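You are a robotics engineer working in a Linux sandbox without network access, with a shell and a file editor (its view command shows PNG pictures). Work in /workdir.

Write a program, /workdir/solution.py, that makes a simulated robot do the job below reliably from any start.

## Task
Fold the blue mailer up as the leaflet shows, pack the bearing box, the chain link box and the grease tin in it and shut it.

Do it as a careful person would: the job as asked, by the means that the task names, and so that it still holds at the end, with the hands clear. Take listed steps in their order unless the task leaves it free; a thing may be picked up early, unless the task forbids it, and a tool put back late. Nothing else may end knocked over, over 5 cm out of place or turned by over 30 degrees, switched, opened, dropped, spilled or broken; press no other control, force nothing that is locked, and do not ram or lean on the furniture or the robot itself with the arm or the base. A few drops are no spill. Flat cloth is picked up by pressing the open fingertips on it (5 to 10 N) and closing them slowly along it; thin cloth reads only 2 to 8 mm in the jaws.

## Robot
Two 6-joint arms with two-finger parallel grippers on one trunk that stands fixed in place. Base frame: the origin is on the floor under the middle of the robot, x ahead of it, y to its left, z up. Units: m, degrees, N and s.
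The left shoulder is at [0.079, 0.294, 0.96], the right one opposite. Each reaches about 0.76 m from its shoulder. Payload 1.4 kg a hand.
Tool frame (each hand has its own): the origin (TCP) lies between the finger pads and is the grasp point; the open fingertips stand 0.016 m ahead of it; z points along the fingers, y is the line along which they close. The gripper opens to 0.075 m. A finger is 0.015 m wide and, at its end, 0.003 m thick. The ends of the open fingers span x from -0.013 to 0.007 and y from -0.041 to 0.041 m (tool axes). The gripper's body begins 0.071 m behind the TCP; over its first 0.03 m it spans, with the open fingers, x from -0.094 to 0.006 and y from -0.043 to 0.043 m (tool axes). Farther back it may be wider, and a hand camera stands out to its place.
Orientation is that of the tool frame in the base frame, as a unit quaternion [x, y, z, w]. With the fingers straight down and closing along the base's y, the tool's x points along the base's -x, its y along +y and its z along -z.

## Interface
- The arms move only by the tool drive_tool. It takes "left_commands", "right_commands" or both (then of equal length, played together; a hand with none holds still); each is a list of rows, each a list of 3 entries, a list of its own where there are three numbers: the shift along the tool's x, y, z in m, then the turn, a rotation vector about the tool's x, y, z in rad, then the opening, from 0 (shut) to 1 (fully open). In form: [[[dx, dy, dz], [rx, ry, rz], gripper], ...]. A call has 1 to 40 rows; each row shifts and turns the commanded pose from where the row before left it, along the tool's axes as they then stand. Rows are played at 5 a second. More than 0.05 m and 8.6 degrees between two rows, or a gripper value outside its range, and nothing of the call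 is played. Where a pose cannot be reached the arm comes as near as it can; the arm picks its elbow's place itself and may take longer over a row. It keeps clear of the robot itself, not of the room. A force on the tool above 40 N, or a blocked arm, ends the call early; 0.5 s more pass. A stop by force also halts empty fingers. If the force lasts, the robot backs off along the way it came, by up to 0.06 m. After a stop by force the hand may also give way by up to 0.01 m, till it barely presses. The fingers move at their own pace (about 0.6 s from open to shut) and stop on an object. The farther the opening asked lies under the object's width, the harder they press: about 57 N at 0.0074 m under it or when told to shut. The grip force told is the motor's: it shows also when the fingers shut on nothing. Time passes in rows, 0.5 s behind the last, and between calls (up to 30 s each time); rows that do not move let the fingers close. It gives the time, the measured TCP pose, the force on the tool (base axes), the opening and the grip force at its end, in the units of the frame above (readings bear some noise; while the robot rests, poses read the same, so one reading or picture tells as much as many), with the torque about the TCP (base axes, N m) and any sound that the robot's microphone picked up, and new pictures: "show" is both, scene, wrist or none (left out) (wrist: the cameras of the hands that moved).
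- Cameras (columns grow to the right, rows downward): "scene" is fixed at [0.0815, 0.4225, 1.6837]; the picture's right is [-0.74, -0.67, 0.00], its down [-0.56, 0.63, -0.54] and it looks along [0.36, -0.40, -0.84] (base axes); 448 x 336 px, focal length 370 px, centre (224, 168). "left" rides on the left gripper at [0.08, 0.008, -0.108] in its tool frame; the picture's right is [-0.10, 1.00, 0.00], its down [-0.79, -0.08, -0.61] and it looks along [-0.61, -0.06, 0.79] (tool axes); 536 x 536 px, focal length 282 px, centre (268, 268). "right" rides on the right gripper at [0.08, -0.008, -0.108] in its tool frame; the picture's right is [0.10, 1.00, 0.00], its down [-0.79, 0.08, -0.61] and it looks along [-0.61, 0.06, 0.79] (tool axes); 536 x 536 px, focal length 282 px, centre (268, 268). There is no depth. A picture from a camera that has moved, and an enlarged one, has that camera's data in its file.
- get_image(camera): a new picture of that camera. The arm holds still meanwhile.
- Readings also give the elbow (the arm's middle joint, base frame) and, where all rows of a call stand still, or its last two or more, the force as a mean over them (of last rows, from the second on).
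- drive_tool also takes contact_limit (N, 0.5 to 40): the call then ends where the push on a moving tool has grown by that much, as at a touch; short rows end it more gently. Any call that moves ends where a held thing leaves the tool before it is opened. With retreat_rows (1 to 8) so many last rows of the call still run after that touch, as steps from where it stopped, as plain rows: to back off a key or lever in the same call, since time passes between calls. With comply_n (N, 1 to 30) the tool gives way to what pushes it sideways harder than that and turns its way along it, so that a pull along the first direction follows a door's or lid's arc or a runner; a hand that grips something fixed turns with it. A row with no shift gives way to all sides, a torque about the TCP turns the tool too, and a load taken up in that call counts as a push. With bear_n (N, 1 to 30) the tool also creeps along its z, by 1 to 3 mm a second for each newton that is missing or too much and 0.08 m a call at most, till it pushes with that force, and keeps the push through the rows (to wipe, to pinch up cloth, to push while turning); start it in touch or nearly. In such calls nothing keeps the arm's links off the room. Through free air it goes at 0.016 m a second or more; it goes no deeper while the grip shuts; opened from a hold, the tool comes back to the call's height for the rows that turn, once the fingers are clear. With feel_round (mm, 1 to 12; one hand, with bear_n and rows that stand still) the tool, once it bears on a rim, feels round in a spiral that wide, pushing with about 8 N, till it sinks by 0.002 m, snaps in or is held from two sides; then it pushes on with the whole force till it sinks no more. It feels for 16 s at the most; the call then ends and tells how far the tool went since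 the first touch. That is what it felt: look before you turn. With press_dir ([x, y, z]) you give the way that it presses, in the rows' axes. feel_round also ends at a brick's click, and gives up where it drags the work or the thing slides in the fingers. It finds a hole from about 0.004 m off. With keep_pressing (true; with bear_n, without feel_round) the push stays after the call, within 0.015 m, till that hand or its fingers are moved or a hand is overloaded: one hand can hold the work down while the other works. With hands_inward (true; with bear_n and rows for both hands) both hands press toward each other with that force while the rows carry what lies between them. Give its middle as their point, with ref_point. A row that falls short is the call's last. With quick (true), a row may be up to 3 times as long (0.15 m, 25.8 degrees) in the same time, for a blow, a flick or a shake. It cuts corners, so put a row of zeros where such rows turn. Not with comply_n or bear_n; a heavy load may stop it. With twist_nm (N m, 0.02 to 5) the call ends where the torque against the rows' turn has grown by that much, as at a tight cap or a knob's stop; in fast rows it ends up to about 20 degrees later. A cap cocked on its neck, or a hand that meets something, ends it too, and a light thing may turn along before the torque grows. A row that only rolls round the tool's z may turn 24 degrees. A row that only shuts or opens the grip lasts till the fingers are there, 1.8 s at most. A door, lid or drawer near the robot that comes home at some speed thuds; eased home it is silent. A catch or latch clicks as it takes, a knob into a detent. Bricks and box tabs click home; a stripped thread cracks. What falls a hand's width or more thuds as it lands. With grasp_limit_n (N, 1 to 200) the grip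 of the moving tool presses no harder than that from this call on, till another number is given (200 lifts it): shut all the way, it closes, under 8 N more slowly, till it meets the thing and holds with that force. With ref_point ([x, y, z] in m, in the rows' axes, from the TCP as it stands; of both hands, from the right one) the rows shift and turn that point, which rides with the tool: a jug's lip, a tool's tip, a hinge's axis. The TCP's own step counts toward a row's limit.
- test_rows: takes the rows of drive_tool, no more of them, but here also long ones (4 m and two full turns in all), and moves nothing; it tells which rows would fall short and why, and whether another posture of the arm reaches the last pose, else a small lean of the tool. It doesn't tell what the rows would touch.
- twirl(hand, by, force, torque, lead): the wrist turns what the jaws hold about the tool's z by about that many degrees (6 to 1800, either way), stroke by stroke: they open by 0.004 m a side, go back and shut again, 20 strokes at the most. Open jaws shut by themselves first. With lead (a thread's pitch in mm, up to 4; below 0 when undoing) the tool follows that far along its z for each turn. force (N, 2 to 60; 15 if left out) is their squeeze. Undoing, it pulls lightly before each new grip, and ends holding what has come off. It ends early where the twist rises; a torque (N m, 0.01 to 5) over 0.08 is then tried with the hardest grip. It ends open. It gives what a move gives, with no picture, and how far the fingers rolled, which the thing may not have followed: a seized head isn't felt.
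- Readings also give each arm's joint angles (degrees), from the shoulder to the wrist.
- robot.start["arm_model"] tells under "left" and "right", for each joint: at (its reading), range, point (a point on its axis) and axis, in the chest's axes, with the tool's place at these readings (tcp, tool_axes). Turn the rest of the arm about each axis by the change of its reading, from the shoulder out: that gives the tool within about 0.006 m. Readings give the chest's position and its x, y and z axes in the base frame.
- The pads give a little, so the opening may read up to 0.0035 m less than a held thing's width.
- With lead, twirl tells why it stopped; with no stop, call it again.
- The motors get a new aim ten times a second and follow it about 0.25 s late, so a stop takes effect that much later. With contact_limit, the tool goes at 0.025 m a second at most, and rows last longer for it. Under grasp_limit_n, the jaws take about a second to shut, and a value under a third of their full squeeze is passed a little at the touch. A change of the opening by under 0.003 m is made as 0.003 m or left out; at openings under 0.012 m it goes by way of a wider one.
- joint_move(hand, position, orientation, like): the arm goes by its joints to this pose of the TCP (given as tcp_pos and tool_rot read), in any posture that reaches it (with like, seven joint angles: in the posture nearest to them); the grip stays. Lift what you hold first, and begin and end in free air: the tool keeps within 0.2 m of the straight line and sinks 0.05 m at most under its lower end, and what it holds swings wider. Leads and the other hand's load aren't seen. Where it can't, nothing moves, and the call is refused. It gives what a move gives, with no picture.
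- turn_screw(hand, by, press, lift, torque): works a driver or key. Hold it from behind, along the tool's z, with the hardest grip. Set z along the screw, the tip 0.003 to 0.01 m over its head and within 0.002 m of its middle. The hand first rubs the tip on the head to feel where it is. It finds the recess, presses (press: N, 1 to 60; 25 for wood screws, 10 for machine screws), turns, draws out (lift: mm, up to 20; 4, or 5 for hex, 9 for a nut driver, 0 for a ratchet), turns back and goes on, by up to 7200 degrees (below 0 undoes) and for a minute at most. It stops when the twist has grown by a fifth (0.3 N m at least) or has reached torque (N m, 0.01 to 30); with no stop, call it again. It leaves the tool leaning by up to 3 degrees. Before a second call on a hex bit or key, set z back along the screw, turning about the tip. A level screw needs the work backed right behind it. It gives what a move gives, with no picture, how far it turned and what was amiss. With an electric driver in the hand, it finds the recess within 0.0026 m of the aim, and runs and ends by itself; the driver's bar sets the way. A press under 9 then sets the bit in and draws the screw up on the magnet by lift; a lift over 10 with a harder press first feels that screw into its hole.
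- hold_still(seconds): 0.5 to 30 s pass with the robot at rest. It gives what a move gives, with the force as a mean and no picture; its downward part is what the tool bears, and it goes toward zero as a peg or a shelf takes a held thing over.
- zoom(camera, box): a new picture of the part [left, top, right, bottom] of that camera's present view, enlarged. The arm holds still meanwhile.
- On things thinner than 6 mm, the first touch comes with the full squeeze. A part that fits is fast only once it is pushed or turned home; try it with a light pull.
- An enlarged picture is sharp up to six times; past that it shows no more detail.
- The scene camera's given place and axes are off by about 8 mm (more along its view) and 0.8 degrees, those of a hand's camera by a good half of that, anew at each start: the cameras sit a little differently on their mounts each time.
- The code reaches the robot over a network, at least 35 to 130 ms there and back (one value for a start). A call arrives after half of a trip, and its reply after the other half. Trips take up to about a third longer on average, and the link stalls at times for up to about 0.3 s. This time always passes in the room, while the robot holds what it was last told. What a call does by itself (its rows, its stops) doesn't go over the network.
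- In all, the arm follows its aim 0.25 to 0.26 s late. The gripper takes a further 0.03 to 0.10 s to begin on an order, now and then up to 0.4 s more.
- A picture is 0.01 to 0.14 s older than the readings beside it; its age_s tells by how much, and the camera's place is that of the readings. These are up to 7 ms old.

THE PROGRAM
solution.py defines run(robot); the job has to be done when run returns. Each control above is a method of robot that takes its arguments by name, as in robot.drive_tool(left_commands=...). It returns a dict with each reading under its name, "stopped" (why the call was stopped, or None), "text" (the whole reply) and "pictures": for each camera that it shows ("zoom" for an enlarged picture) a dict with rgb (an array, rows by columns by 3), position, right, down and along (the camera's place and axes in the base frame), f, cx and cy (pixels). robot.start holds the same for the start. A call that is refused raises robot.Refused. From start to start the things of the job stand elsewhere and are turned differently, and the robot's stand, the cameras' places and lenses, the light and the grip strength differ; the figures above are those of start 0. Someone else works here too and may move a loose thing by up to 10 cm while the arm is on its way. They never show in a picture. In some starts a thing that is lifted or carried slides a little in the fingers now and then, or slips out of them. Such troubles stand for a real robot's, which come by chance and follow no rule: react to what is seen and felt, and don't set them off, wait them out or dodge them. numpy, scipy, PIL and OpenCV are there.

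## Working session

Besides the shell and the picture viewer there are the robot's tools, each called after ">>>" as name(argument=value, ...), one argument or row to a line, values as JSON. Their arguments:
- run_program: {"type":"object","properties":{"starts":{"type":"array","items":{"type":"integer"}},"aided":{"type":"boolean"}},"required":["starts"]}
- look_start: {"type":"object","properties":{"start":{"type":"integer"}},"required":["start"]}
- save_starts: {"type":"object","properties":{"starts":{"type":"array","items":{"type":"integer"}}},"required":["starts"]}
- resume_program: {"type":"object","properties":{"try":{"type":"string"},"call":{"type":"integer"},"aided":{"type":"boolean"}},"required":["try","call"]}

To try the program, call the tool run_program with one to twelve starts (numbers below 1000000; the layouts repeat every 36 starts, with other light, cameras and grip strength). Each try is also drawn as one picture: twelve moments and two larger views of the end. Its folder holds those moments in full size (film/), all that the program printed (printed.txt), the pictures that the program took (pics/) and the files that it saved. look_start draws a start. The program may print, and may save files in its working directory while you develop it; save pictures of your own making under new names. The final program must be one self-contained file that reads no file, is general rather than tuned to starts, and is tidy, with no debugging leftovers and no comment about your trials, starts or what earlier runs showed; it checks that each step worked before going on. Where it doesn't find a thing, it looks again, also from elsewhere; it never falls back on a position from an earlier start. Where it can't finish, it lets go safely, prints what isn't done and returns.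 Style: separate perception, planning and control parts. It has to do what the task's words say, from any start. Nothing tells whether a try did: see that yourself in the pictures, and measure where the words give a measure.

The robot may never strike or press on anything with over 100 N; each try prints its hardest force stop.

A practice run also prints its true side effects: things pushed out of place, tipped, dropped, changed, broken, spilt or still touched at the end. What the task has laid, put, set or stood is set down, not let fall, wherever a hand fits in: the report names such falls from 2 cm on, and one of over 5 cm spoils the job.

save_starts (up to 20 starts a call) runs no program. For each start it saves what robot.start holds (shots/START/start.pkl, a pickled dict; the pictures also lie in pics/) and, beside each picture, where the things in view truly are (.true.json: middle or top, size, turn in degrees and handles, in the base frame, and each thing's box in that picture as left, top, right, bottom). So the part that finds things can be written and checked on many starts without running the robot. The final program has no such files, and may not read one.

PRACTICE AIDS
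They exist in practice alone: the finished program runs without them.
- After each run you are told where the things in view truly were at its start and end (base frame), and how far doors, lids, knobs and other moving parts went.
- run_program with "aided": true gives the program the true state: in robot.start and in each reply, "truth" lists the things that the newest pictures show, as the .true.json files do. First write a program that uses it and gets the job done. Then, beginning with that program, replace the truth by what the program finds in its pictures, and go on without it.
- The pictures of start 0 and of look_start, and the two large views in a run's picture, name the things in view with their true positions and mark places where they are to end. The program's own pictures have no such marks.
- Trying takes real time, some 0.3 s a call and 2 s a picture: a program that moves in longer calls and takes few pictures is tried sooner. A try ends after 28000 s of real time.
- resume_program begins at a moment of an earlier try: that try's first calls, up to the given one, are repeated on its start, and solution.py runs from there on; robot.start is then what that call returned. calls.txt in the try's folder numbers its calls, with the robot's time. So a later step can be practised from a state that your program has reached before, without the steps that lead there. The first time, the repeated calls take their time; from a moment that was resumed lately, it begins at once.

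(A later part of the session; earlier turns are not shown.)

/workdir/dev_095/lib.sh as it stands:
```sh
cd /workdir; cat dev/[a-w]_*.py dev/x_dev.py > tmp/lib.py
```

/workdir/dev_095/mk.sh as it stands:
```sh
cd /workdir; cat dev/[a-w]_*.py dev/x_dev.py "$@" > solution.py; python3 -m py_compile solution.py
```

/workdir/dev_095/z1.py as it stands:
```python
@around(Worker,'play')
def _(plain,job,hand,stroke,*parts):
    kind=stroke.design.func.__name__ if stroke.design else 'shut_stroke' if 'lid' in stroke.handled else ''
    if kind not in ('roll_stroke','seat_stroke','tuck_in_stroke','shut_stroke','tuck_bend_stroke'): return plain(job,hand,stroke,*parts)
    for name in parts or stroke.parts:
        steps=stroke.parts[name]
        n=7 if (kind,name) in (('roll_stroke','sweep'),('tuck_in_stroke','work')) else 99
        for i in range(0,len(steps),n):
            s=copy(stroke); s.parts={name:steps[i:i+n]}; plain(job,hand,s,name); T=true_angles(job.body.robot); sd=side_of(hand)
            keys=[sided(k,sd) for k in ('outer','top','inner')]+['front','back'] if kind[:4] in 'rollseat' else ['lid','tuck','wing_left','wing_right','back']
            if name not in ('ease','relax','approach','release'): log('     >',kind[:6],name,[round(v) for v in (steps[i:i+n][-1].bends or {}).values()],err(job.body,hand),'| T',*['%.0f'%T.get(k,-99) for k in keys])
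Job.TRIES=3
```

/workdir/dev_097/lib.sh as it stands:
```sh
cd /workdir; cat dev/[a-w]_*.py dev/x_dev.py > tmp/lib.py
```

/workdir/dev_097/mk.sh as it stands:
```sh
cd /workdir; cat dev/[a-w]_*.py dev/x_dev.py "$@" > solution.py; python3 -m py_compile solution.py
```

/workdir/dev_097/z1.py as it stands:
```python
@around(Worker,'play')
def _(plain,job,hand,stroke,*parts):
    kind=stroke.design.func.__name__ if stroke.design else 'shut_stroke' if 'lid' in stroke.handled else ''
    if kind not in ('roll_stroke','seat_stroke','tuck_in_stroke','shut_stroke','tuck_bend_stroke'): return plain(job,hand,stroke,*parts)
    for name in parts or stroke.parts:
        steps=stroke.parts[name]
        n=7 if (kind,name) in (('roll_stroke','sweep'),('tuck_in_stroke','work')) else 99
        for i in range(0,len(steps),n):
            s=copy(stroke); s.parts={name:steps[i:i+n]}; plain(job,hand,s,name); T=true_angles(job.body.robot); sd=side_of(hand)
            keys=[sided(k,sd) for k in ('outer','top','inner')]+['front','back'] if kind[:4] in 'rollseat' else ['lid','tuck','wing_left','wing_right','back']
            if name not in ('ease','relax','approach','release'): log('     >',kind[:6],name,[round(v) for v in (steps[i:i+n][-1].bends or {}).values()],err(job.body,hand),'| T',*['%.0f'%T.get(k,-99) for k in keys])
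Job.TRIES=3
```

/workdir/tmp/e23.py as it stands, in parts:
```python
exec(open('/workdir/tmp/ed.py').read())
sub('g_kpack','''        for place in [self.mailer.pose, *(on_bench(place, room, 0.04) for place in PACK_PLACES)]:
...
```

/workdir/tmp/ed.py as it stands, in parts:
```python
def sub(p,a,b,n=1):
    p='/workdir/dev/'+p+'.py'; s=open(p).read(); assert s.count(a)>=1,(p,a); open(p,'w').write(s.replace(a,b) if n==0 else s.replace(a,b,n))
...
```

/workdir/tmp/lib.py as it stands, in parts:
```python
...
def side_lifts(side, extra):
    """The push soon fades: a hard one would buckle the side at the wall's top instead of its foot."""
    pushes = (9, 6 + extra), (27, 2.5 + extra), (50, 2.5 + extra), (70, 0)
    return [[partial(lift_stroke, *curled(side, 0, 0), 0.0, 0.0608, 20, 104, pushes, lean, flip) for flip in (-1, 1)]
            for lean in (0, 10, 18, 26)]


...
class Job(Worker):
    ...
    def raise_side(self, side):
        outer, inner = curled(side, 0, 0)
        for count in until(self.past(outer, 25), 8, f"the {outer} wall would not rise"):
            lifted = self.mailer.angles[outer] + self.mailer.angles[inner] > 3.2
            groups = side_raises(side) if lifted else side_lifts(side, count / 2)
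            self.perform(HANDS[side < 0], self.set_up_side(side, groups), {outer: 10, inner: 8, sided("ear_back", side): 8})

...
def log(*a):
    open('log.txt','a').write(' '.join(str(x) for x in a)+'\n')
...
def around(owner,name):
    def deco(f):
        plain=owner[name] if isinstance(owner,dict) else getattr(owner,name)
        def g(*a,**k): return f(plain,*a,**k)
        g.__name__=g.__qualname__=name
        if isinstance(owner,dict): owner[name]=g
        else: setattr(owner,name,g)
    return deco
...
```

```bash
cd /workdir; python3 - <<'EOF'
exec(open('/workdir/tmp/ed.py').read())
sub('g_job','side_lifts(side, count / 2)','side_lifts(side, 0.7 * count)')
EOF
cat > dev/z4.py <<'EOF'
@around(Body,'resync')
def _(plain,body,hand):
    a=body.arms[hand]; log('   resync',body.robot.n,hand,np.round(np.degrees(a.aim-a.q),1),'astray' if a.astray else ''); return plain(body,hand)
EOF
sh dev/lib.sh; cd tmp; rm -rf st; timeout 400 python3 r4.py 13 2>&1 | tail -3 | cut -c1-250; cd ..; sh dev/mk.sh dev/z1.py dev/z4.py; rm -rf dev_101; cp -r dev dev_101
```

```text
13 ok 122s calls 256 moves 7 low []
```

>>> run_program(
  starts=[88,89,90,91,93,94,95,96,97,98,99,101],
  aided=true,
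)

```text
start 88: the program ran to its end; ended at 269 s after 132 calls; force stops 0; side effects: none; picture: runs/101_start88/film.png
truly, at the start (base frame, m): blue mailer middle [0.449, 0.155, 0.741], turned -86.0 degrees; bearing box middle [0.422, -0.147, 0.752], turned -22.0 degrees; blue mailer inside top [0.453, 0.155, 0.743], turned -86.0 degrees; chain link box middle [0.389, -0.214, 0.752], turned -29.0 degrees; grease tin middle [0.358, -0.278, 0.753], turned -26.0 degrees; spares tray middle [0.389, -0.214, 0.745], turned -26.0 degrees; blue mailer front wall middle [0.361, 0.149, 0.741], turned to 0.0 degrees (shut 90.0, open 0.0); blue mailer right front ear middle [0.369, 0.035, 0.741], turned to -0.0 degrees (shut 90.0, open 0.0); blue mailer right inner wall middle [0.461, -0.039, 0.741], turned to 0.0 degrees (shut 90.0, open 0.0); blue mailer right wall top middle [0.459, -0.005, 0.741], turned to 0.0 degrees (shut 90.0, open 0.0); blue mailer left front ear middle [0.355, 0.264, 0.741], turned to -0.0 degrees (shut 90.0, open 0.0); blue mailer right outer wall middle [0.456, 0.03, 0.741], turned to -0.0 degrees (shut 90.0, open 0.0); mailer leaflet middle [0.629, -0.219, 0.873], turned -89.0 degrees; blue mailer left outer wall middle [0.441, 0.279, 0.741], turned to -0.0 degrees (shut 90.0, open 0.0); blue mailer left wall top middle [0.439, 0.314, 0.741], turned to 0.0 degrees (shut 90.0, open 0.0); blue mailer right back ear middle [0.542, 0.045, 0.741], turned to 0.0 degrees (shut 90.0, open 0.0)
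truly, at the end (base frame, m): blue mailer middle [0.449, 0.155, 0.741], turned -86.0 degrees; bearing box middle [0.422, -0.147, 0.752], turned -22.0 degrees; blue mailer inside top [0.453, 0.155, 0.743], turned -86.0 degrees; chain link box middle [0.389, -0.214, 0.752], turned -29.0 degrees; grease tin middle [0.358, -0.278, 0.753], turned -26.0 degrees; spares tray middle [0.389, -0.214, 0.745], turned -26.0 degrees; blue mailer left inner wall middle [0.437, 0.348, 0.741], turned to 0.0 degrees (shut 90.0, open 0.0); blue mailer left front ear middle [0.355, 0.264, 0.741], turned to -0.0 degrees (shut 90.0, open 0.0); blue mailer left wall top middle [0.439, 0.314, 0.741], turned to 0.0 degrees (shut 90.0, open 0.0); blue mailer left outer wall middle [0.441, 0.279, 0.741], turned to -0.0 degrees (shut 90.0, open 0.0); mailer leaflet middle [0.629, -0.219, 0.873], turned -89.0 degrees; blue mailer right inner wall middle [0.461, -0.039, 0.741], turned to 0.0 degrees (shut 90.0, open 0.0); blue mailer front wall middle [0.361, 0.149, 0.741], turned to 0.0 degrees (shut 90.0, open 0.0); blue mailer left back ear middle [0.528, 0.275, 0.741], turned to 0.0 degrees (shut 90.0, open 0.0); blue mailer right wall top middle [0.459, -0.005, 0.741], turned to 0.0 degrees (shut 90.0, open 0.0); blue mailer right front ear middle [0.369, 0.035, 0.741], turned to -0.0 degrees (shut 90.0, open 0.0)
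truly, parts that move: blue mailer front wall turns from 90 (shut) to 0 (open) degrees: 0 at the start, 0 to 0 on the way, 0 at the end; blue mailer right front ear turns from 90 (shut) to 0 (open) degrees: -0 at the start, -0 to -0 on the way, -0 at the end; blue mailer right inner wall turns from 90 (shut) to 0 (open) degrees: 0 at the start, 0 to 0 on the way, 0 at the end; blue mailer right wall top turns from 90 (shut) to 0 (open) degrees: 0 at the start, 0 to 0 on the way, 0 at the end; blue mailer left front ear turns from 90 (shut) to 0 (open) degrees: -0 at the start, -0 to -0 on the way, -0 at the end; blue mailer right outer wall turns from 90 (shut) to 0 (open) degrees: -0 at the start, -0 to -0 on the way, -0 at the end; blue mailer left outer wall turns from 90 (shut) to 0 (open) degrees: -0 at the start, -0 to -0 on the way, -0 at the end; blue mailer left wall top turns from 90 (shut) to 0 (open) degrees: 0 at the start, 0 to 0 on the way, 0 at the end
Stopped: the pictures of the blank do not agree.
Not done: find the blank
Not done: raise the back wall
Not done: raise the front wall
Not done: fold in the left back ear
Not done: fold in the left front ear
Not done: fold in the right front ear
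Not done: fold in the right back ear
Not done: raise the left side wall
Not done: raise the right side wall
Not done: roll in the right side wall
Not done: roll in the left side wall
Not done: pack the spares
Not done: bend the lid's right wing
Not done: bend the lid's left wing
Not done: bend the tuck flap
Not done: shut the lid

start 89: the program ran to its end; ended at 2064 s after 725 calls; force stops 0; side effects: none; picture: runs/101_start89/film.png
truly, at the start (base frame, m): blue mailer middle [0.39, 0.183, 0.741], turned -97.0 degrees; bearing box middle [0.356, -0.188, 0.752], turned 121.0 degrees; blue mailer inside top [0.394, 0.182, 0.743], turned -97.0 degrees; chain link box middle [0.422, -0.155, 0.752], turned 114.0 degrees; grease tin middle [0.486, -0.123, 0.753], turned 117.0 degrees; blue mailer front wall middle [0.303, 0.194, 0.741], turned to 0.0 degrees (shut 90.0, open 0.0); blue mailer right outer wall middle [0.374, 0.059, 0.741], turned to 0.0 degrees (shut 90.0, open 0.0); spares tray middle [0.422, -0.155, 0.745], turned 117.0 degrees; blue mailer right front ear middle [0.289, 0.08, 0.741], turned to -0.0 degrees (shut 90.0, open 0.0); blue mailer back wall middle [0.478, 0.172, 0.741], turned to -0.0 degrees (shut 90.0, open 0.0); blue mailer right inner wall middle [0.365, -0.009, 0.741], turned to 0.0 degrees (shut 90.0, open 0.0); blue mailer left front ear middle [0.319, 0.308, 0.741], turned to -0.0 degrees (shut 90.0, open 0.0); blue mailer left outer wall middle [0.406, 0.307, 0.741], turned to -0.0 degrees (shut 90.0, open 0.0); blue mailer right wall top middle [0.369, 0.024, 0.741], turned to 0.0 degrees (shut 90.0, open 0.0); blue mailer right back ear middle [0.461, 0.058, 0.741], turned to 0.0 degrees (shut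 90.0, open 0.0); blue mailer left back ear middle [0.491, 0.286, 0.741], turned to 0.0 degrees (shut 90.0, open 0.0)
truly, at the end (base frame, m): blue mailer middle [0.395, 0.245, 0.741], turned -82.0 degrees; bearing box middle [0.356, -0.188, 0.752], turned 121.0 degrees; chain link box middle [0.422, -0.155, 0.752], turned 114.0 degrees; grease tin middle [0.486, -0.123, 0.753], turned 117.0 degrees; blue mailer left inner wall middle [0.371, 0.424, 0.792], turned to 1.0 degrees (shut 90.0, open 0.0); blue mailer left lid wing middle [0.455, 0.359, 0.858], turned to -1.4 degrees (shut 90.0, open 0.0); blue mailer left front ear middle [0.347, 0.336, 0.774], turned to 74.2 degrees (shut 90.0, open 0.0); blue mailer tuck flap middle [0.481, 0.256, 0.94], turned to -0.0 degrees (shut 90.0, open 0.0); blue mailer left outer wall middle [0.379, 0.365, 0.757], turned to 28.9 degrees (shut 90.0, open 0.0); blue mailer left back ear middle [0.418, 0.34, 0.775], turned to 86.0 degrees (shut 90.0, open 0.0); blue mailer lid middle [0.468, 0.254, 0.858], turned to -1.0 degrees (shut 90.0, open 0.0); blue mailer front wall middle [0.336, 0.237, 0.773], turned to 84.5 degrees (shut 90.0, open 0.0); spares tray middle [0.422, -0.155, 0.745], turned 117.0 degrees; blue mailer back wall middle [0.455, 0.253, 0.773], turned to 81.8 degrees (shut 90.0, open 0.0); blue mailer right lid wing middle [0.467, 0.153, 0.861], turned to 38.6 degrees (shut 90.0, open 0.0); blue mailer right front ear middle [0.373, 0.148, 0.774], turned to 82.6 degrees (shut 90.0, open 0.0)
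truly, parts that move: blue mailer front wall turns from 90 (shut) to 0 (open) degrees: 0 at the start, 0 to 149.2 on the way, 84.5 at the end; blue mailer right outer wall turns from 90 (shut) to 0 (open) degrees: 0 at the start, -2.4 to 90.4 on the way, 42.8 at the end; blue mailer right front ear turns from 90 (shut) to 0 (open) degrees: -0 at the start, -28.3 to 170.5 on the way, 82.6 at the end; blue mailer back wall turns from 90 (shut) to 0 (open) degrees: -0 at the start, -0 to 88.4 on the way, 81.8 at the end; blue mailer right inner wall turns from 90 (shut) to 0 (open) degrees: 0 at the start, 0 to 121.4 on the way, 72.6 at the end; blue mailer left front ear turns from 90 (shut) to 0 (open) degrees: -0 at the start, -30.7 to 170 on the way, 74.2 at the end; blue mailer left outer wall turns from 90 (shut) to 0 (open) degrees: -0 at the start, -0 to 83.4 on the way, 28.9 at the end; blue mailer right wall top turns from 90 (shut) to 0 (open) degrees: 0 at the start, -0.2 to 65 on the way, 34.9 at the end
Stopped: the mailer is not to be seen.
Not done: roll in the right side wall
Not done: roll in the left side wall
Not done: pack the spares
Not done: bend the lid's right wing
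Not done: bend the lid's left wing
Not done: bend the tuck flap
Not done: shut the lid

start 90: the program ran to its end; ended at 1618 s after 574 calls; force stops 0; side effects: none; picture: runs/101_start90/film.png
truly, at the start (base frame, m): blue mailer middle [0.422, 0.224, 0.741], turned -123.0 degrees; bearing box middle [0.397, -0.154, 0.752], turned -6.0 degrees; blue mailer inside top [0.425, 0.222, 0.743], turned -123.0 degrees; chain link box middle [0.384, -0.227, 0.752], turned -13.0 degrees; grease tin middle [0.372, -0.298, 0.753], turned -10.0 degrees; blue mailer right front ear middle [0.286, 0.176, 0.741], turned to -0.0 degrees (shut 90.0, open 0.0); blue mailer right outer wall middle [0.353, 0.12, 0.741], turned to -0.0 degrees (shut 90.0, open 0.0); blue mailer right wall top middle [0.334, 0.091, 0.741], turned to 0.0 degrees (shut 90.0, open 0.0); blue mailer right inner wall middle [0.315, 0.062, 0.741], turned to 0.0 degrees (shut 90.0, open 0.0); spares tray middle [0.384, -0.227, 0.745], turned -10.0 degrees; blue mailer front wall middle [0.349, 0.273, 0.741], turned to 0.0 degrees (shut 90.0, open 0.0); blue mailer right back ear middle [0.431, 0.08, 0.741], turned to 0.0 degrees (shut 90.0, open 0.0); blue mailer back wall middle [0.495, 0.175, 0.741], turned to -0.0 degrees (shut 90.0, open 0.0); blue mailer right lid wing middle [0.509, 0.04, 0.741], turned to 0.0 degrees (shut 90.0, open 0.0); blue mailer left front ear middle [0.413, 0.368, 0.741], turned to -0.0 degrees (shut 90.0, open 0.0); blue mailer left outer wall middle [0.491, 0.328, 0.741], turned to -0.0 degrees (shut 90.0, open 0.0)
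truly, at the end (base frame, m): blue mailer middle [0.379, 0.118, 0.741], turned -111.0 degrees; spares tray middle [0.385, -0.227, 0.745], turned -10.0 degrees; blue mailer left wall top middle [0.412, 0.203, 0.805], turned to 85.7 degrees (shut 90.0, open 0.0); blue mailer left front ear middle [0.383, 0.214, 0.772], turned to 89.6 degrees (shut 90.0, open 0.0); blue mailer left outer wall middle [0.413, 0.206, 0.773], turned to 89.6 degrees (shut 90.0, open 0.0); blue mailer left lid wing middle [0.41, 0.195, 0.779], turned to 89.0 degrees (shut 90.0, open 0.0); blue mailer left inner wall middle [0.411, 0.199, 0.774], turned to 93.6 degrees (shut 90.0, open 0.0); mailer leaflet middle [0.646, -0.24, 0.873], turned -92.0 degrees; blue mailer front wall middle [0.326, 0.139, 0.773], turned to 89.3 degrees (shut 90.0, open 0.0); blue mailer right wall top middle [0.347, 0.034, 0.805], turned to 81.2 degrees (shut 90.0, open 0.0); blue mailer tuck flap middle [0.329, 0.138, 0.772], turned to 88.5 degrees (shut 90.0, open 0.0); blue mailer lid middle [0.38, 0.118, 0.803], turned to 91.0 degrees (shut 90.0, open 0.0); blue mailer right outer wall middle [0.345, 0.031, 0.773], turned to 89.6 degrees (shut 90.0, open 0.0); blue mailer right inner wall middle [0.348, 0.038, 0.775], turned to 98.1 degrees (shut 90.0, open 0.0); blue mailer right lid wing middle [0.351, 0.043, 0.779], turned to 93.1 degrees (shut 90.0, open 0.0)
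truly, parts that move: blue mailer right front ear turns from 90 (shut) to 0 (open) degrees: -0 at the start, -33.9 to 165.8 on the way, 89.5 at the end; blue mailer right outer wall turns from 90 (shut) to 0 (open) degrees: -0 at the start, -2.9 to 90.4 on the way, 89.6 at the end; blue mailer right wall top turns from 90 (shut) to 0 (open) degrees: 0 at the start, -0.2 to 99.3 on the way, 81.2 at the end; blue mailer right inner wall turns from 90 (shut) to 0 (open) degrees: 0 at the start, -0.1 to 110.8 on the way, 98.1 at the end; blue mailer front wall turns from 90 (shut) to 0 (open) degrees: 0 at the start, 0 to 150.9 on the way, 89.3 at the end; blue mailer right back ear turns from 90 (shut) to 0 (open) degrees: 0 at the start, -35.8 to 169.9 on the way, 89.5 at the end; blue mailer back wall turns from 90 (shut) to 0 (open) degrees: -0 at the start, -0 to 91.2 on the way, 91 at the end; blue mailer right lid wing turns from 90 (shut) to 0 (open) degrees: 0 at the start, -0.4 to 168.7 on the way, 93.1 at the end

start 91: the program ran to its end; ended at 1563 s after 548 calls; force stops 0; side effects: none; picture: runs/101_start91/film.png
truly, at the start (base frame, m): blue mailer middle [0.333, 0.105, 0.741], turned -104.0 degrees; bearing box middle [0.392, -0.211, 0.752], turned -47.0 degrees; blue mailer inside top [0.337, 0.104, 0.743], turned -104.0 degrees; chain link box middle [0.335, -0.258, 0.752], turned -54.0 degrees; grease tin middle [0.279, -0.304, 0.753], turned -51.0 degrees; blue mailer front wall middle [0.248, 0.127, 0.741], turned to 0.0 degrees (shut 90.0, open 0.0); blue mailer right front ear middle [0.221, 0.015, 0.741], turned to -0.0 degrees (shut 90.0, open 0.0); blue mailer right outer wall middle [0.302, -0.016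, 0.741], turned to -0.0 degrees (shut 90.0, open 0.0); blue mailer right wall top middle [0.294, -0.049, 0.741], turned to 0.0 degrees (shut 90.0, open 0.0); blue mailer back wall middle [0.419, 0.084, 0.741], turned to -0.0 degrees (shut 90.0, open 0.0); blue mailer left front ear middle [0.278, 0.238, 0.741], turned to -0.0 degrees (shut 90.0, open 0.0); blue mailer right back ear middle [0.389, -0.027, 0.741], turned to 0.0 degrees (shut 90.0, open 0.0); blue mailer right inner wall middle [0.285, -0.083, 0.741], turned to 0.0 degrees (shut 90.0, open 0.0); blue mailer left outer wall middle [0.364, 0.227, 0.741], turned to -0.0 degrees (shut 90.0, open 0.0); spares tray middle [0.335, -0.258, 0.745], turned -51.0 degrees; blue mailer left wall top middle [0.373, 0.26, 0.741], turned to 0.0 degrees (shut 90.0, open 0.0)
truly, at the end (base frame, m): blue mailer middle [0.397, 0.125, 0.741], turned -110.0 degrees; spares tray middle [0.337, -0.259, 0.745], turned -50.0 degrees; mailer leaflet middle [0.591, -0.32, 0.873], turned -90.0 degrees; blue mailer left wall top middle [0.427, 0.209, 0.805], turned to 81.9 degrees (shut 90.0, open 0.0); blue mailer left front ear middle [0.397, 0.22, 0.772], turned to 89.5 degrees (shut 90.0, open 0.0); blue mailer left outer wall middle [0.429, 0.212, 0.773], turned to 89.6 degrees (shut 90.0, open 0.0); blue mailer left lid wing middle [0.426, 0.202, 0.779], turned to 89.1 degrees (shut 90.0, open 0.0); blue mailer left inner wall middle [0.426, 0.206, 0.774], turned to 97.4 degrees (shut 90.0, open 0.0); blue mailer front wall middle [0.343, 0.144, 0.773], turned to 89.4 degrees (shut 90.0, open 0.0); blue mailer tuck flap middle [0.346, 0.143, 0.773], turned to 88.5 degrees (shut 90.0, open 0.0); blue mailer lid middle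 [0.397, 0.124, 0.803], turned to 91.1 degrees (shut 90.0, open 0.0); blue mailer right wall top middle [0.366, 0.04, 0.805], turned to 85.0 degrees (shut 90.0, open 0.0); blue mailer right outer wall middle [0.365, 0.037, 0.773], turned to 89.6 degrees (shut 90.0, open 0.0); blue mailer right inner wall middle [0.368, 0.043, 0.774], turned to 94.3 degrees (shut 90.0, open 0.0); blue mailer right lid wing middle [0.371, 0.049, 0.779], turned to 94.7 degrees (shut 90.0, open 0.0); blue mailer right front ear middle [0.336, 0.051, 0.772], turned to 89.5 degrees (shut 90.0, open 0.0)
truly, parts that move: blue mailer front wall turns from 90 (shut) to 0 (open) degrees: 0 at the start, 0 to 148.7 on the way, 89.4 at the end; blue mailer right front ear turns from 90 (shut) to 0 (open) degrees: -0 at the start, -27.3 to 171.8 on the way, 89.5 at the end; blue mailer right outer wall turns from 90 (shut) to 0 (open) degrees: -0 at the start, -4.3 to 90.5 on the way, 89.6 at the end; blue mailer right wall top turns from 90 (shut) to 0 (open) degrees: 0 at the start, -0.3 to 98.9 on the way, 85 at the end; blue mailer back wall turns from 90 (shut) to 0 (open) degrees: -0 at the start, -0 to 91.2 on the way, 91 at the end; blue mailer left front ear turns from 90 (shut) to 0 (open) degrees: -0 at the start, -29.4 to 172 on the way, 89.5 at the end; blue mailer right back ear turns from 90 (shut) to 0 (open) degrees: 0 at the start, -35 to 171.8 on the way, 89.5 at the end; blue mailer right inner wall turns from 90 (shut) to 0 (open) degrees: 0 at the start, 0 to 109.1 on the way, 94.3 at the end

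start 93: the program ran to its end; ended at 1646 s after 574 calls; force stops 0; side effects: none; picture: runs/101_start93/film.png
truly, at the start (base frame, m): blue mailer middle [0.303, 0.277, 0.741], turned -123.0 degrees; bearing box middle [0.327, -0.121, 0.752], turned 23.0 degrees; blue mailer inside top [0.306, 0.275, 0.743], turned -123.0 degrees; chain link box middle [0.35, -0.192, 0.752], turned 16.0 degrees; grease tin middle [0.373, -0.26, 0.753], turned 19.0 degrees; spares tray middle [0.35, -0.192, 0.745], turned 19.0 degrees; blue mailer right inner wall middle [0.197, 0.114, 0.741], turned to 0.0 degrees (shut 90.0, open 0.0); blue mailer right lid wing middle [0.392, 0.094, 0.741], turned to 0.0 degrees (shut 90.0, open 0.0); blue mailer right outer wall middle [0.235, 0.172, 0.741], turned to -0.0 degrees (shut 90.0, open 0.0); blue mailer right back ear middle [0.313, 0.134, 0.741], turned to 0.0 degrees (shut 90.0, open 0.0); blue mailer right wall top middle [0.216, 0.143, 0.741], turned to -0.0 degrees (shut 90.0, open 0.0); blue mailer back wall middle [0.377, 0.23, 0.741], turned to -0.0 degrees (shut 90.0, open 0.0); blue mailer right front ear middle [0.167, 0.228, 0.741], turned to -0.0 degrees (shut 90.0, open 0.0); blue mailer front wall middle [0.229, 0.325, 0.741], turned to 0.0 degrees (shut 90.0, open 0.0); blue mailer lid middle [0.449, 0.183, 0.741], turned to -0.0 degrees (shut 90.0, open 0.0); blue mailer left back ear middle [0.438, 0.327, 0.741], turned to 0.0 degrees (shut 90.0, open 0.0)
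truly, at the end (base frame, m): blue mailer middle [0.39, 0.121, 0.741], turned -111.0 degrees; spares tray middle [0.35, -0.192, 0.745], turned 18.0 degrees; mailer leaflet middle [0.599, -0.203, 0.873], turned -90.0 degrees; blue mailer left wall top middle [0.422, 0.205, 0.805], turned to 83.4 degrees (shut 90.0, open 0.0); blue mailer left front ear middle [0.392, 0.216, 0.772], turned to 89.5 degrees (shut 90.0, open 0.0); blue mailer left outer wall middle [0.423, 0.208, 0.773], turned to 89.6 degrees (shut 90.0, open 0.0); blue mailer left lid wing middle [0.42, 0.198, 0.78], turned to 89.1 degrees (shut 90.0, open 0.0); blue mailer left inner wall middle [0.421, 0.202, 0.774], turned to 95.9 degrees (shut 90.0, open 0.0); blue mailer front wall middle [0.337, 0.141, 0.773], turned to 89.3 degrees (shut 90.0, open 0.0); blue mailer tuck flap middle [0.34, 0.14, 0.773], turned to 89.1 degrees (shut 90.0, open 0.0); blue mailer right wall top middle [0.359, 0.036, 0.805], turned to 83.7 degrees (shut 90.0, open 0.0); blue mailer lid middle [0.391, 0.121, 0.803], turned to 90.5 degrees (shut 90.0, open 0.0); blue mailer right outer wall middle [0.358, 0.033, 0.773], turned to 89.6 degrees (shut 90.0, open 0.0); blue mailer right inner wall middle [0.36, 0.04, 0.774], turned to 95.6 degrees (shut 90.0, open 0.0); blue mailer right lid wing middle [0.363, 0.045, 0.78], turned to 92.7 degrees (shut 90.0, open 0.0); blue mailer right front ear middle [0.329, 0.047, 0.772], turned to 89.5 degrees (shut 90.0, open 0.0)
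truly, parts that move: blue mailer right inner wall turns from 90 (shut) to 0 (open) degrees: 0 at the start, 0 to 111.4 on the way, 95.6 at the end; blue mailer right lid wing turns from 90 (shut) to 0 (open) degrees: 0 at the start, 0 to 170.5 on the way, 92.7 at the end; blue mailer right outer wall turns from 90 (shut) to 0 (open) degrees: -0 at the start, -3.3 to 90.4 on the way, 89.6 at the end; blue mailer right back ear turns from 90 (shut) to 0 (open) degrees: 0 at the start, -35 to 167.4 on the way, 89.5 at the end; blue mailer right wall top turns from 90 (shut) to 0 (open) degrees: -0 at the start, -0.3 to 99 on the way, 83.7 at the end; blue mailer back wall turns from 90 (shut) to 0 (open) degrees: -0 at the start, -0 to 91.2 on the way, 91.1 at the end; blue mailer right front ear turns from 90 (shut) to 0 (open) degrees: -0 at the start, -34.5 to 166.1 on the way, 89.5 at the end; blue mailer front wall turns from 90 (shut) to 0 (open) degrees: 0 at the start, 0 to 151.1 on the way, 89.3 at the end

start 94: the program ran to its end; ended at 2021 s after 750 calls; force stops 0; side effects: none; picture: runs/101_start94/film.png
truly, at the start (base frame, m): blue mailer middle [0.364, 0.139, 0.741], turned -87.0 degrees; bearing box middle [0.376, -0.298, 0.752], turned -177.0 degrees; blue mailer inside top [0.368, 0.14, 0.743], turned -87.0 degrees; chain link box middle [0.377, -0.224, 0.752], turned 176.0 degrees; grease tin middle [0.378, -0.152, 0.753], turned 180.0 degrees; spares tray middle [0.377, -0.224, 0.745], turned 180.0 degrees; blue mailer right inner wall middle [0.373, -0.054, 0.741], turned to 0.0 degrees (shut 90.0, open 0.0); blue mailer right wall top middle [0.372, -0.02, 0.741], turned to 0.0 degrees (shut 90.0, open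 0.0); blue mailer right outer wall middle [0.37, 0.015, 0.741], turned to -0.0 degrees (shut 90.0, open 0.0); mailer leaflet middle [0.611, -0.228, 0.873], turned -86.0 degrees; blue mailer front wall middle [0.277, 0.135, 0.741], turned to 0.0 degrees (shut 90.0, open 0.0); blue mailer right front ear middle [0.283, 0.021, 0.741], turned to -0.0 degrees (shut 90.0, open 0.0); blue mailer right back ear middle [0.456, 0.029, 0.741], turned to 0.0 degrees (shut 90.0, open 0.0); blue mailer left front ear middle [0.272, 0.25, 0.741], turned to -0.0 degrees (shut 90.0, open 0.0); blue mailer left outer wall middle [0.358, 0.264, 0.741], turned to -0.0 degrees (shut 90.0, open 0.0); blue mailer back wall middle [0.452, 0.143, 0.741], turned to -0.0 degrees (shut 90.0, open 0.0)
truly, at the end (base frame, m): blue mailer middle [0.385, 0.125, 0.741], turned -109.0 degrees; spares tray middle [0.378, -0.224, 0.745], turned 179.0 degrees; blue mailer left wall top middle [0.415, 0.21, 0.805], turned to 84.5 degrees (shut 90.0, open 0.0); blue mailer left front ear middle [0.385, 0.22, 0.772], turned to 89.5 degrees (shut 90.0, open 0.0); mailer leaflet middle [0.611, -0.228, 0.873], turned -86.0 degrees; blue mailer left outer wall middle [0.416, 0.213, 0.773], turned to 89.6 degrees (shut 90.0, open 0.0); blue mailer left lid wing middle [0.414, 0.202, 0.779], turned to 89.1 degrees (shut 90.0, open 0.0); blue mailer left inner wall middle [0.414, 0.206, 0.774], turned to 94.9 degrees (shut 90.0, open 0.0); blue mailer front wall middle [0.332, 0.143, 0.773], turned to 89.4 degrees (shut 90.0, open 0.0); blue mailer tuck flap middle [0.335, 0.142, 0.772], turned to 88.1 degrees (shut 90.0, open 0.0); blue mailer right wall top middle [0.356, 0.039, 0.805], turned to 80.8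 degrees (shut 90.0, open 0.0); blue mailer lid middle [0.386, 0.124, 0.802], turned to 91.5 degrees (shut 90.0, open 0.0); blue mailer right outer wall middle [0.355, 0.036, 0.773], turned to 89.6 degrees (shut 90.0, open 0.0); blue mailer right inner wall middle [0.357, 0.043, 0.775], turned to 98.5 degrees (shut 90.0, open 0.0)
truly, parts that move: blue mailer right inner wall turns from 90 (shut) to 0 (open) degrees: 0 at the start, -0.2 to 111.8 on the way, 98.5 at the end; blue mailer right wall top turns from 90 (shut) to 0 (open) degrees: 0 at the start, -0.2 to 99.2 on the way, 80.8 at the end; blue mailer right outer wall turns from 90 (shut) to 0 (open) degrees: -0 at the start, -2.2 to 90.4 on the way, 89.6 at the end; blue mailer front wall turns from 90 (shut) to 0 (open) degrees: 0 at the start, 0 to 149.7 on the way, 89.4 at the end; blue mailer right front ear turns from 90 (shut) to 0 (open) degrees: -0 at the start, -29.6 to 170.6 on the way, 89.5 at the end; blue mailer right back ear turns from 90 (shut) to 0 (open) degrees: 0 at the start, -35.4 to 169.9 on the way, 89.5 at the end; blue mailer left front ear turns from 90 (shut) to 0 (open) degrees: -0 at the start, -32.5 to 166.2 on the way, 89.5 at the end; blue mailer left outer wall turns from 90 (shut) to 0 (open) degrees: -0 at the start, -0 to 90.4 on the way, 89.6 at the end

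start 95: the program ran to its end; ended at 1515 s after 564 calls; force stops 0; side effects: none; picture: runs/101_start95/film.png
truly, at the start (base frame, m): blue mailer middle [0.478, 0.273, 0.741], turned -92.0 degrees; bearing box middle [0.397, -0.231, 0.752], turned 151.0 degrees; blue mailer inside top [0.482, 0.273, 0.743], turned -92.0 degrees; chain link box middle [0.436, -0.168, 0.752], turned 144.0 degrees; grease tin middle [0.475, -0.108, 0.753], turned 147.0 degrees; blue mailer right front ear middle [0.388, 0.161, 0.741], turned to -0.0 degrees (shut 90.0, open 0.0); spares tray middle [0.436, -0.168, 0.745], turned 147.0 degrees; blue mailer front wall middle [0.391, 0.276, 0.741], turned to 0.0 degrees (shut 90.0, open 0.0); blue mailer right outer wall middle [0.474, 0.148, 0.741], turned to -0.0 degrees (shut 90.0, open 0.0); blue mailer right wall top middle [0.473, 0.113, 0.741], turned to 0.0 degrees (shut 90.0, open 0.0); blue mailer right inner wall middle [0.472, 0.079, 0.741], turned to 0.0 degrees (shut 90.0, open 0.0); blue mailer left front ear middle [0.396, 0.391, 0.741], turned to -0.0 degrees (shut 90.0, open 0.0); blue mailer right back ear middle [0.561, 0.155, 0.741], turned to 0.0 degrees (shut 90.0, open 0.0); blue mailer back wall middle [0.567, 0.27, 0.741], turned to -0.0 degrees (shut 90.0, open 0.0); blue mailer left outer wall middle [0.483, 0.398, 0.741], turned to -0.0 degrees (shut 90.0, open 0.0); mailer leaflet middle [0.672, -0.147, 0.873], turned -90.0 degrees
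truly, at the end (base frame, m): spares tray middle [0.436, -0.168, 0.745], turned 147.0 degrees; blue mailer left wall top middle [0.425, 0.192, 0.805], turned to 80.7 degrees (shut 90.0, open 0.0); blue mailer left front ear middle [0.395, 0.203, 0.772], turned to 89.6 degrees (shut 90.0, open 0.0); blue mailer left outer wall middle [0.426, 0.195, 0.773], turned to 89.6 degrees (shut 90.0, open 0.0); blue mailer left lid wing middle [0.423, 0.184, 0.779], turned to 89.1 degrees (shut 90.0, open 0.0); blue mailer left inner wall middle [0.423, 0.188, 0.775], turned to 98.6 degrees (shut 90.0, open 0.0); blue mailer right wall top middle [0.36, 0.023, 0.805], turned to 81.1 degrees (shut 90.0, open 0.0); blue mailer front wall middle [0.339, 0.128, 0.773], turned to 89.3 degrees (shut 90.0, open 0.0); blue mailer tuck flap middle [0.342, 0.127, 0.772], turned to 88.4 degrees (shut 90.0, open 0.0); blue mailer right outer wall middle [0.359, 0.02, 0.773], turned to 89.6 degrees (shut 90.0, open 0.0); blue mailer right inner wall middle [0.362, 0.027, 0.775], turned to 98.2 degrees (shut 90.0, open 0.0); blue mailer right lid wing middle [0.365, 0.032, 0.779], turned to 93.8 degrees (shut 90.0, open 0.0); blue mailer lid middle [0.393, 0.107, 0.802], turned to 91.2 degrees (shut 90.0, open 0.0); mailer leaflet middle [0.672, -0.147, 0.873], turned -90.0 degrees
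truly, parts that move: blue mailer right front ear turns from 90 (shut) to 0 (open) degrees: -0 at the start, -30.9 to 165.5 on the way, 89.5 at the end; blue mailer front wall turns from 90 (shut) to 0 (open) degrees: 0 at the start, 0 to 150 on the way, 89.3 at the end; blue mailer right outer wall turns from 90 (shut) to 0 (open) degrees: -0 at the start, -2.8 to 90.4 on the way, 89.6 at the end; blue mailer right wall top turns from 90 (shut) to 0 (open) degrees: 0 at the start, -0.2 to 99.2 on the way, 81.1 at the end; blue mailer right inner wall turns from 90 (shut) to 0 (open) degrees: 0 at the start, 0 to 111.4 on the way, 98.2 at the end; blue mailer left front ear turns from 90 (shut) to 0 (open) degrees: -0 at the start, -34 to 170.8 on the way, 89.6 at the end; blue mailer right back ear turns from 90 (shut) to 0 (open) degrees: 0 at the start, -35.5 to 166.7 on the way, 89.5 at the end; blue mailer back wall turns from 90 (shut) to 0 (open) degrees: -0 at the start, -0 to 150 on the way, 91.1 at the end

start 96: the program ran to its end; ended at 1713 s after 624 calls; force stops 0; side effects: none; picture: runs/101_start96/film.png
truly, at the start (base frame, m): blue mailer middle [0.378, 0.203, 0.741], turned -121.0 degrees; bearing box middle [0.412, -0.074, 0.752], turned -12.0 degrees; blue mailer inside top [0.382, 0.201, 0.743], turned -121.0 degrees; chain link box middle [0.393, -0.146, 0.752], turned -19.0 degrees; grease tin middle [0.373, -0.215, 0.753], turned -16.0 degrees; spares tray middle [0.393, -0.146, 0.745], turned -16.0 degrees; blue mailer front wall middle [0.303, 0.248, 0.741], turned to 0.0 degrees (shut 90.0, open 0.0); blue mailer right outer wall middle [0.314, 0.096, 0.741], turned to -0.0 degrees (shut 90.0,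 open 0.0); blue mailer back wall middle [0.454, 0.158, 0.741], turned to -0.0 degrees (shut 90.0, open 0.0); blue mailer right front ear middle [0.245, 0.148, 0.741], turned to -0.0 degrees (shut 90.0, open 0.0); blue mailer right wall top middle [0.296, 0.066, 0.741], turned to 0.0 degrees (shut 90.0, open 0.0); blue mailer right back ear middle [0.394, 0.06, 0.741], turned to 0.0 degrees (shut 90.0, open 0.0); blue mailer right inner wall middle [0.279, 0.036, 0.741], turned to 0.0 degrees (shut 90.0, open 0.0); blue mailer left outer wall middle [0.442, 0.31, 0.741], turned to -0.0 degrees (shut 90.0, open 0.0); blue mailer left front ear middle [0.363, 0.346, 0.741], turned to -0.0 degrees (shut 90.0, open 0.0); blue mailer left back ear middle [0.511, 0.257, 0.741], turned to 0.0 degrees (shut 90.0, open 0.0)
truly, at the end (base frame, m): blue mailer middle [0.395, 0.119, 0.741], turned -110.0 degrees; spares tray middle [0.393, -0.146, 0.745], turned -16.0 degrees; blue mailer left wall top middle [0.426, 0.204, 0.805], turned to 80.6 degrees (shut 90.0, open 0.0); blue mailer left front ear middle [0.396, 0.215, 0.772], turned to 89.5 degrees (shut 90.0, open 0.0); blue mailer left outer wall middle [0.427, 0.207, 0.773], turned to 89.6 degrees (shut 90.0, open 0.0); blue mailer left lid wing middle [0.424, 0.196, 0.78], turned to 90.1 degrees (shut 90.0, open 0.0); blue mailer left inner wall middle [0.425, 0.2, 0.775], turned to 98.7 degrees (shut 90.0, open 0.0); mailer leaflet middle [0.628, -0.218, 0.873], turned -90.0 degrees; blue mailer front wall middle [0.341, 0.139, 0.773], turned to 89.3 degrees (shut 90.0, open 0.0); blue mailer tuck flap middle [0.344, 0.138, 0.773], turned to 88.9 degrees (shut 90.0, open 0.0); blue mailer lid middle [0.395, 0.119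, 0.803], turned to 90.7 degrees (shut 90.0, open 0.0); blue mailer right wall top middle [0.364, 0.035, 0.805], turned to 81.2 degrees (shut 90.0, open 0.0); blue mailer right outer wall middle [0.362, 0.032, 0.773], turned to 89.6 degrees (shut 90.0, open 0.0); blue mailer right inner wall middle [0.365, 0.038, 0.775], turned to 98.0 degrees (shut 90.0, open 0.0); blue mailer right lid wing middle [0.368, 0.044, 0.78], turned to 95.4 degrees (shut 90.0, open 0.0)
truly, parts that move: blue mailer front wall turns from 90 (shut) to 0 (open) degrees: 0 at the start, 0 to 148.9 on the way, 89.3 at the end; blue mailer right outer wall turns from 90 (shut) to 0 (open) degrees: -0 at the start, -3.4 to 90.4 on the way, 89.6 at the end; blue mailer back wall turns from 90 (shut) to 0 (open) degrees: -0 at the start, -0 to 91.2 on the way, 91 at the end; blue mailer right front ear turns from 90 (shut) to 0 (open) degrees: -0 at the start, -27.8 to 169.7 on the way, 89.5 at the end; blue mailer right wall top turns from 90 (shut) to 0 (open) degrees: 0 at the start, -0.3 to 99.3 on the way, 81.2 at the end; blue mailer right back ear turns from 90 (shut) to 0 (open) degrees: 0 at the start, -35.2 to 168.2 on the way, 89.5 at the end; blue mailer right inner wall turns from 90 (shut) to 0 (open) degrees: 0 at the start, 0 to 109.4 on the way, 98 at the end; blue mailer left outer wall turns from 90 (shut) to 0 (open) degrees: -0 at the start, -0 to 90.4 on the way, 89.6 at the end

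start 97: the program ran to its end; ended at 1743 s after 665 calls; force stops 0; side effects: none; picture: runs/101_start97/film.png
truly, at the start (base frame, m): blue mailer middle [0.427, 0.276, 0.741], turned -52.0 degrees; bearing box middle [0.356, -0.165, 0.752], turned 155.0 degrees; blue mailer inside top [0.431, 0.278, 0.743], turned -52.0 degrees; chain link box middle [0.392, -0.101, 0.752], turned 148.0 degrees; grease tin middle [0.428, -0.038, 0.753], turned 151.0 degrees; blue mailer front wall middle [0.358, 0.222, 0.741], turned to 0.0 degrees (shut 90.0, open 0.0); blue mailer left front ear middle [0.289, 0.314, 0.741], turned to -0.0 degrees (shut 90.0, open 0.0); blue mailer left outer wall middle [0.351, 0.375, 0.741], turned to -0.0 degrees (shut 90.0, open 0.0); blue mailer left wall top middle [0.33, 0.403, 0.741], turned to 0.0 degrees (shut 90.0, open 0.0); blue mailer left back ear middle [0.426, 0.42, 0.741], turned to 0.0 degrees (shut 90.0, open 0.0); blue mailer left inner wall middle [0.309, 0.43, 0.741], turned to 0.0 degrees (shut 90.0, open 0.0); blue mailer back wall middle [0.497, 0.33, 0.741], turned to -0.0 degrees (shut 90.0, open 0.0); blue mailer right front ear middle [0.429, 0.132, 0.741], turned to -0.0 degrees (shut 90.0, open 0.0); blue mailer right outer wall middle [0.504, 0.177, 0.741], turned to -0.0 degrees (shut 90.0, open 0.0); blue mailer right back ear middle [0.566, 0.238, 0.741], turned to 0.0 degrees (shut 90.0, open 0.0); blue mailer right wall top middle [0.525, 0.149, 0.741], turned to 0.0 degrees (shut 90.0, open 0.0)
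truly, at the end (base frame, m): spares tray middle [0.386, -0.13, 0.745], turned 152.0 degrees; blue mailer left wall top middle [0.417, 0.204, 0.805], turned to 81.2 degrees (shut 90.0, open 0.0); blue mailer left front ear middle [0.387, 0.215, 0.772], turned to 89.5 degrees (shut 90.0, open 0.0); blue mailer left outer wall middle [0.418, 0.207, 0.773], turned to 89.6 degrees (shut 90.0, open 0.0); blue mailer left lid wing middle [0.415, 0.197, 0.779], turned to 89.1 degrees (shut 90.0, open 0.0); blue mailer left inner wall middle [0.415, 0.201, 0.775], turned to 98.1 degrees (shut 90.0, open 0.0); blue mailer front wall middle [0.332, 0.14, 0.773], turned to 89.4 degrees (shut 90.0, open 0.0); blue mailer tuck flap middle [0.334, 0.139, 0.773], turned to 88.6 degrees (shut 90.0, open 0.0); blue mailer right wall top middle [0.353, 0.036, 0.805], turned to 82.6 degrees (shut 90.0, open 0.0); mailer leaflet middle [0.636, -0.134, 0.873], turned -92.0 degrees; blue mailer lid middle [0.385, 0.12, 0.803], turned to 91.0 degrees (shut 90.0, open 0.0); blue mailer right outer wall middle [0.352, 0.033, 0.773], turned to 89.6 degrees (shut 90.0, open 0.0); blue mailer right inner wall middle [0.354, 0.039, 0.774], turned to 96.7 degrees (shut 90.0, open 0.0); blue mailer right lid wing middle [0.357, 0.044, 0.779], turned to 92.3 degrees (shut 90.0, open 0.0)
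truly, parts that move: blue mailer front wall turns from 90 (shut) to 0 (open) degrees: 0 at the start, 0 to 151.9 on the way, 89.4 at the end; blue mailer left front ear turns from 90 (shut) to 0 (open) degrees: -0 at the start, -40 to 169.2 on the way, 89.5 at the end; blue mailer left outer wall turns from 90 (shut) to 0 (open) degrees: -0 at the start, -0 to 90.4 on the way, 89.6 at the end; blue mailer left wall top turns from 90 (shut) to 0 (open) degrees: 0 at the start, -0.4 to 99.5 on the way, 81.2 at the end; blue mailer left back ear turns from 90 (shut) to 0 (open) degrees: 0 at the start, -57.2 to 159.4 on the way, 89.5 at the end; blue mailer left inner wall turns from 90 (shut) to 0 (open) degrees: 0 at the start, -0.4 to 105.8 on the way, 98.1 at the end; blue mailer back wall turns from 90 (shut) to 0 (open) degrees: -0 at the start, -0 to 91.2 on the way, 91 at the end; blue mailer right front ear turns from 90 (shut) to 0 (open) degrees: -0 at the start, -37.1 to 170.8 on the way, 89.5 at the end

start 98: the program ran to its end; ended at 1565 s after 572 calls; force stops 0; side effects: none; picture: runs/101_start98/film.png
truly, at the start (base frame, m): blue mailer middle [0.395, 0.21, 0.741], turned -103.0 degrees; bearing box middle [0.469, -0.272, 0.752], turned -160.0 degrees; blue mailer inside top [0.399, 0.209, 0.743], turned -103.0 degrees; chain link box middle [0.45, -0.2, 0.752], turned -167.0 degrees; grease tin middle [0.43, -0.131, 0.753], turned -164.0 degrees; blue mailer right front ear middle [0.285, 0.118, 0.741], turned to -0.0 degrees (shut 90.0, open 0.0); blue mailer right outer wall middle [0.367, 0.088, 0.741], turned to -0.0 degrees (shut 90.0, open 0.0); blue mailer right wall top middle [0.359, 0.054, 0.741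], turned to 0.0 degrees (shut 90.0, open 0.0); blue mailer right inner wall middle [0.352, 0.021, 0.741], turned to 0.0 degrees (shut 90.0, open 0.0); spares tray middle [0.45, -0.2, 0.745], turned -164.0 degrees; blue mailer front wall middle [0.31, 0.23, 0.741], turned to 0.0 degrees (shut 90.0, open 0.0); blue mailer right back ear middle [0.454, 0.079, 0.741], turned to 0.0 degrees (shut 90.0, open 0.0); blue mailer back wall middle [0.481, 0.19, 0.741], turned to -0.0 degrees (shut 90.0, open 0.0); blue mailer left front ear middle [0.337, 0.342, 0.741], turned to -0.0 degrees (shut 90.0, open 0.0); blue mailer right lid wing middle [0.542, 0.068, 0.741], turned to 0.0 degrees (shut 90.0, open 0.0); blue mailer left outer wall middle [0.423, 0.332, 0.741], turned to -0.0 degrees (shut 90.0, open 0.0)
truly, at the end (base frame, m): spares tray middle [0.45, -0.2, 0.745], turned -164.0 degrees; blue mailer left wall top middle [0.411, 0.207, 0.805], turned to 82.5 degrees (shut 90.0, open 0.0); blue mailer left front ear middle [0.381, 0.217, 0.772], turned to 89.6 degrees (shut 90.0, open 0.0); blue mailer left outer wall middle [0.412, 0.21, 0.773], turned to 89.6 degrees (shut 90.0, open 0.0); blue mailer left lid wing middle [0.409, 0.199, 0.779], turned to 89.0 degrees (shut 90.0, open 0.0); blue mailer left inner wall middle [0.41, 0.203, 0.774], turned to 96.8 degrees (shut 90.0, open 0.0); blue mailer front wall middle [0.327, 0.141, 0.773], turned to 89.3 degrees (shut 90.0, open 0.0); blue mailer right wall top middle [0.349, 0.037, 0.805], turned to 81.7 degrees (shut 90.0, open 0.0); blue mailer lid middle [0.381, 0.122, 0.803], turned to 90.8 degrees (shut 90.0, open 0.0); mailer leaflet middle [0.668, -0.179, 0.873], turned -88.0 degrees; blue mailer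 right outer wall middle [0.348, 0.034, 0.773], turned to 89.6 degrees (shut 90.0, open 0.0); blue mailer right lid wing middle [0.353, 0.046, 0.779], turned to 93.3 degrees (shut 90.0, open 0.0); blue mailer back wall middle [0.433, 0.103, 0.773], turned to 91.1 degrees (shut 90.0, open 0.0)
truly, parts that move: blue mailer right front ear turns from 90 (shut) to 0 (open) degrees: -0 at the start, -30.5 to 165.1 on the way, 89.5 at the end; blue mailer right outer wall turns from 90 (shut) to 0 (open) degrees: -0 at the start, -3.3 to 90.4 on the way, 89.6 at the end; blue mailer right wall top turns from 90 (shut) to 0 (open) degrees: 0 at the start, -0.2 to 99.3 on the way, 81.7 at the end; blue mailer right inner wall turns from 90 (shut) to 0 (open) degrees: 0 at the start, 0 to 110.1 on the way, 97.5 at the end; blue mailer front wall turns from 90 (shut) to 0 (open) degrees: 0 at the start, 0 to 149.9 on the way, 89.3 at the end; blue mailer right back ear turns from 90 (shut) to 0 (open) degrees: 0 at the start, -35 to 167.4 on the way, 89.5 at the end; blue mailer back wall turns from 90 (shut) to 0 (open) degrees: -0 at the start, -0 to 91.2 on the way, 91.1 at the end; blue mailer left front ear turns from 90 (shut) to 0 (open) degrees: -0 at the start, -33.6 to 170.2 on the way, 89.6 at the end

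start 99: the program ran to its end; ended at 1576 s after 535 calls; force stops 0; side effects: none; picture: runs/101_start99/film.png
truly, at the start (base frame, m): blue mailer middle [0.453, 0.166, 0.741], turned -107.0 degrees; bearing box middle [0.457, -0.303, 0.752], turned -164.0 degrees; blue mailer inside top [0.457, 0.165, 0.743], turned -107.0 degrees; chain link box middle [0.442, -0.231, 0.752], turned -171.0 degrees; grease tin middle [0.426, -0.161, 0.753], turned -168.0 degrees; blue mailer right front ear middle [0.336, 0.082, 0.741], turned to -0.0 degrees (shut 90.0, open 0.0); spares tray middle [0.442, -0.231, 0.745], turned -168.0 degrees; blue mailer front wall middle [0.369, 0.192, 0.741], turned to 0.0 degrees (shut 90.0, open 0.0); blue mailer right outer wall middle [0.416, 0.047, 0.741], turned to -0.0 degrees (shut 90.0, open 0.0); blue mailer right wall top middle [0.406, 0.014, 0.741], turned to 0.0 degrees (shut 90.0, open 0.0); blue mailer right inner wall middle [0.396, -0.019, 0.741], turned to 0.0 degrees (shut 90.0, open 0.0); blue mailer right back ear middle [0.502, 0.031, 0.741], turned to 0.0 degrees (shut 90.0, open 0.0); blue mailer left front ear middle [0.404, 0.302, 0.741], turned to -0.0 degrees (shut 90.0, open 0.0); blue mailer back wall middle [0.537, 0.14, 0.741], turned to -0.0 degrees (shut 90.0, open 0.0); blue mailer left outer wall middle [0.49, 0.286, 0.741], turned to -0.0 degrees (shut 90.0, open 0.0); blue mailer left wall top middle [0.5, 0.319, 0.741], turned to 0.0 degrees (shut 90.0, open 0.0)
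truly, at the end (base frame, m): spares tray middle [0.442, -0.231, 0.745], turned -168.0 degrees; blue mailer left wall top middle [0.413, 0.209, 0.805], turned to 81.3 degrees (shut 90.0, open 0.0); blue mailer left front ear middle [0.383, 0.219, 0.772], turned to 89.5 degrees (shut 90.0, open 0.0); blue mailer left outer wall middle [0.414, 0.212, 0.773], turned to 89.6 degrees (shut 90.0, open 0.0); blue mailer left lid wing middle [0.41, 0.201, 0.781], turned to 90.4 degrees (shut 90.0, open 0.0); blue mailer left inner wall middle [0.411, 0.205, 0.775], turned to 98.0 degrees (shut 90.0, open 0.0); blue mailer tuck flap middle [0.332, 0.141, 0.775], turned to 90.0 degrees (shut 90.0, open 0.0); blue mailer front wall middle [0.329, 0.142, 0.773], turned to 89.3 degrees (shut 90.0, open 0.0); blue mailer right wall top middle [0.353, 0.038, 0.805], turned to 82.9 degrees (shut 90.0, open 0.0); blue mailer lid middle [0.383, 0.123, 0.804], turned to 89.7 degrees (shut 90.0, open 0.0); mailer leaflet middle [0.684, -0.247, 0.873], turned -92.0 degrees; blue mailer right outer wall middle [0.352, 0.035, 0.773], turned to 89.6 degrees (shut 90.0, open 0.0); blue mailer right inner wall middle [0.354, 0.042, 0.774], turned to 96.4 degrees (shut 90.0, open 0.0); blue mailer right lid wing middle [0.356, 0.047, 0.781], turned to 91.7 degrees (shut 90.0, open 0.0)
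truly, parts that move: blue mailer right front ear turns from 90 (shut) to 0 (open) degrees: -0 at the start, -37.5 to 166 on the way, 89.5 at the end; blue mailer front wall turns from 90 (shut) to 0 (open) degrees: 0 at the start, 0 to 152 on the way, 89.3 at the end; blue mailer right outer wall turns from 90 (shut) to 0 (open) degrees: -0 at the start, -3.5 to 90.4 on the way, 89.6 at the end; blue mailer right wall top turns from 90 (shut) to 0 (open) degrees: 0 at the start, -0.3 to 98.5 on the way, 82.9 at the end; blue mailer right inner wall turns from 90 (shut) to 0 (open) degrees: 0 at the start, 0 to 108.5 on the way, 96.4 at the end; blue mailer right back ear turns from 90 (shut) to 0 (open) degrees: 0 at the start, -36 to 168.1 on the way, 89.5 at the end; blue mailer left front ear turns from 90 (shut) to 0 (open) degrees: -0 at the start, -40.3 to 170 on the way, 89.5 at the end; blue mailer back wall turns from 90 (shut) to 0 (open) degrees: -0 at the start, -0 to 91.2 on the way, 91.1 at the end

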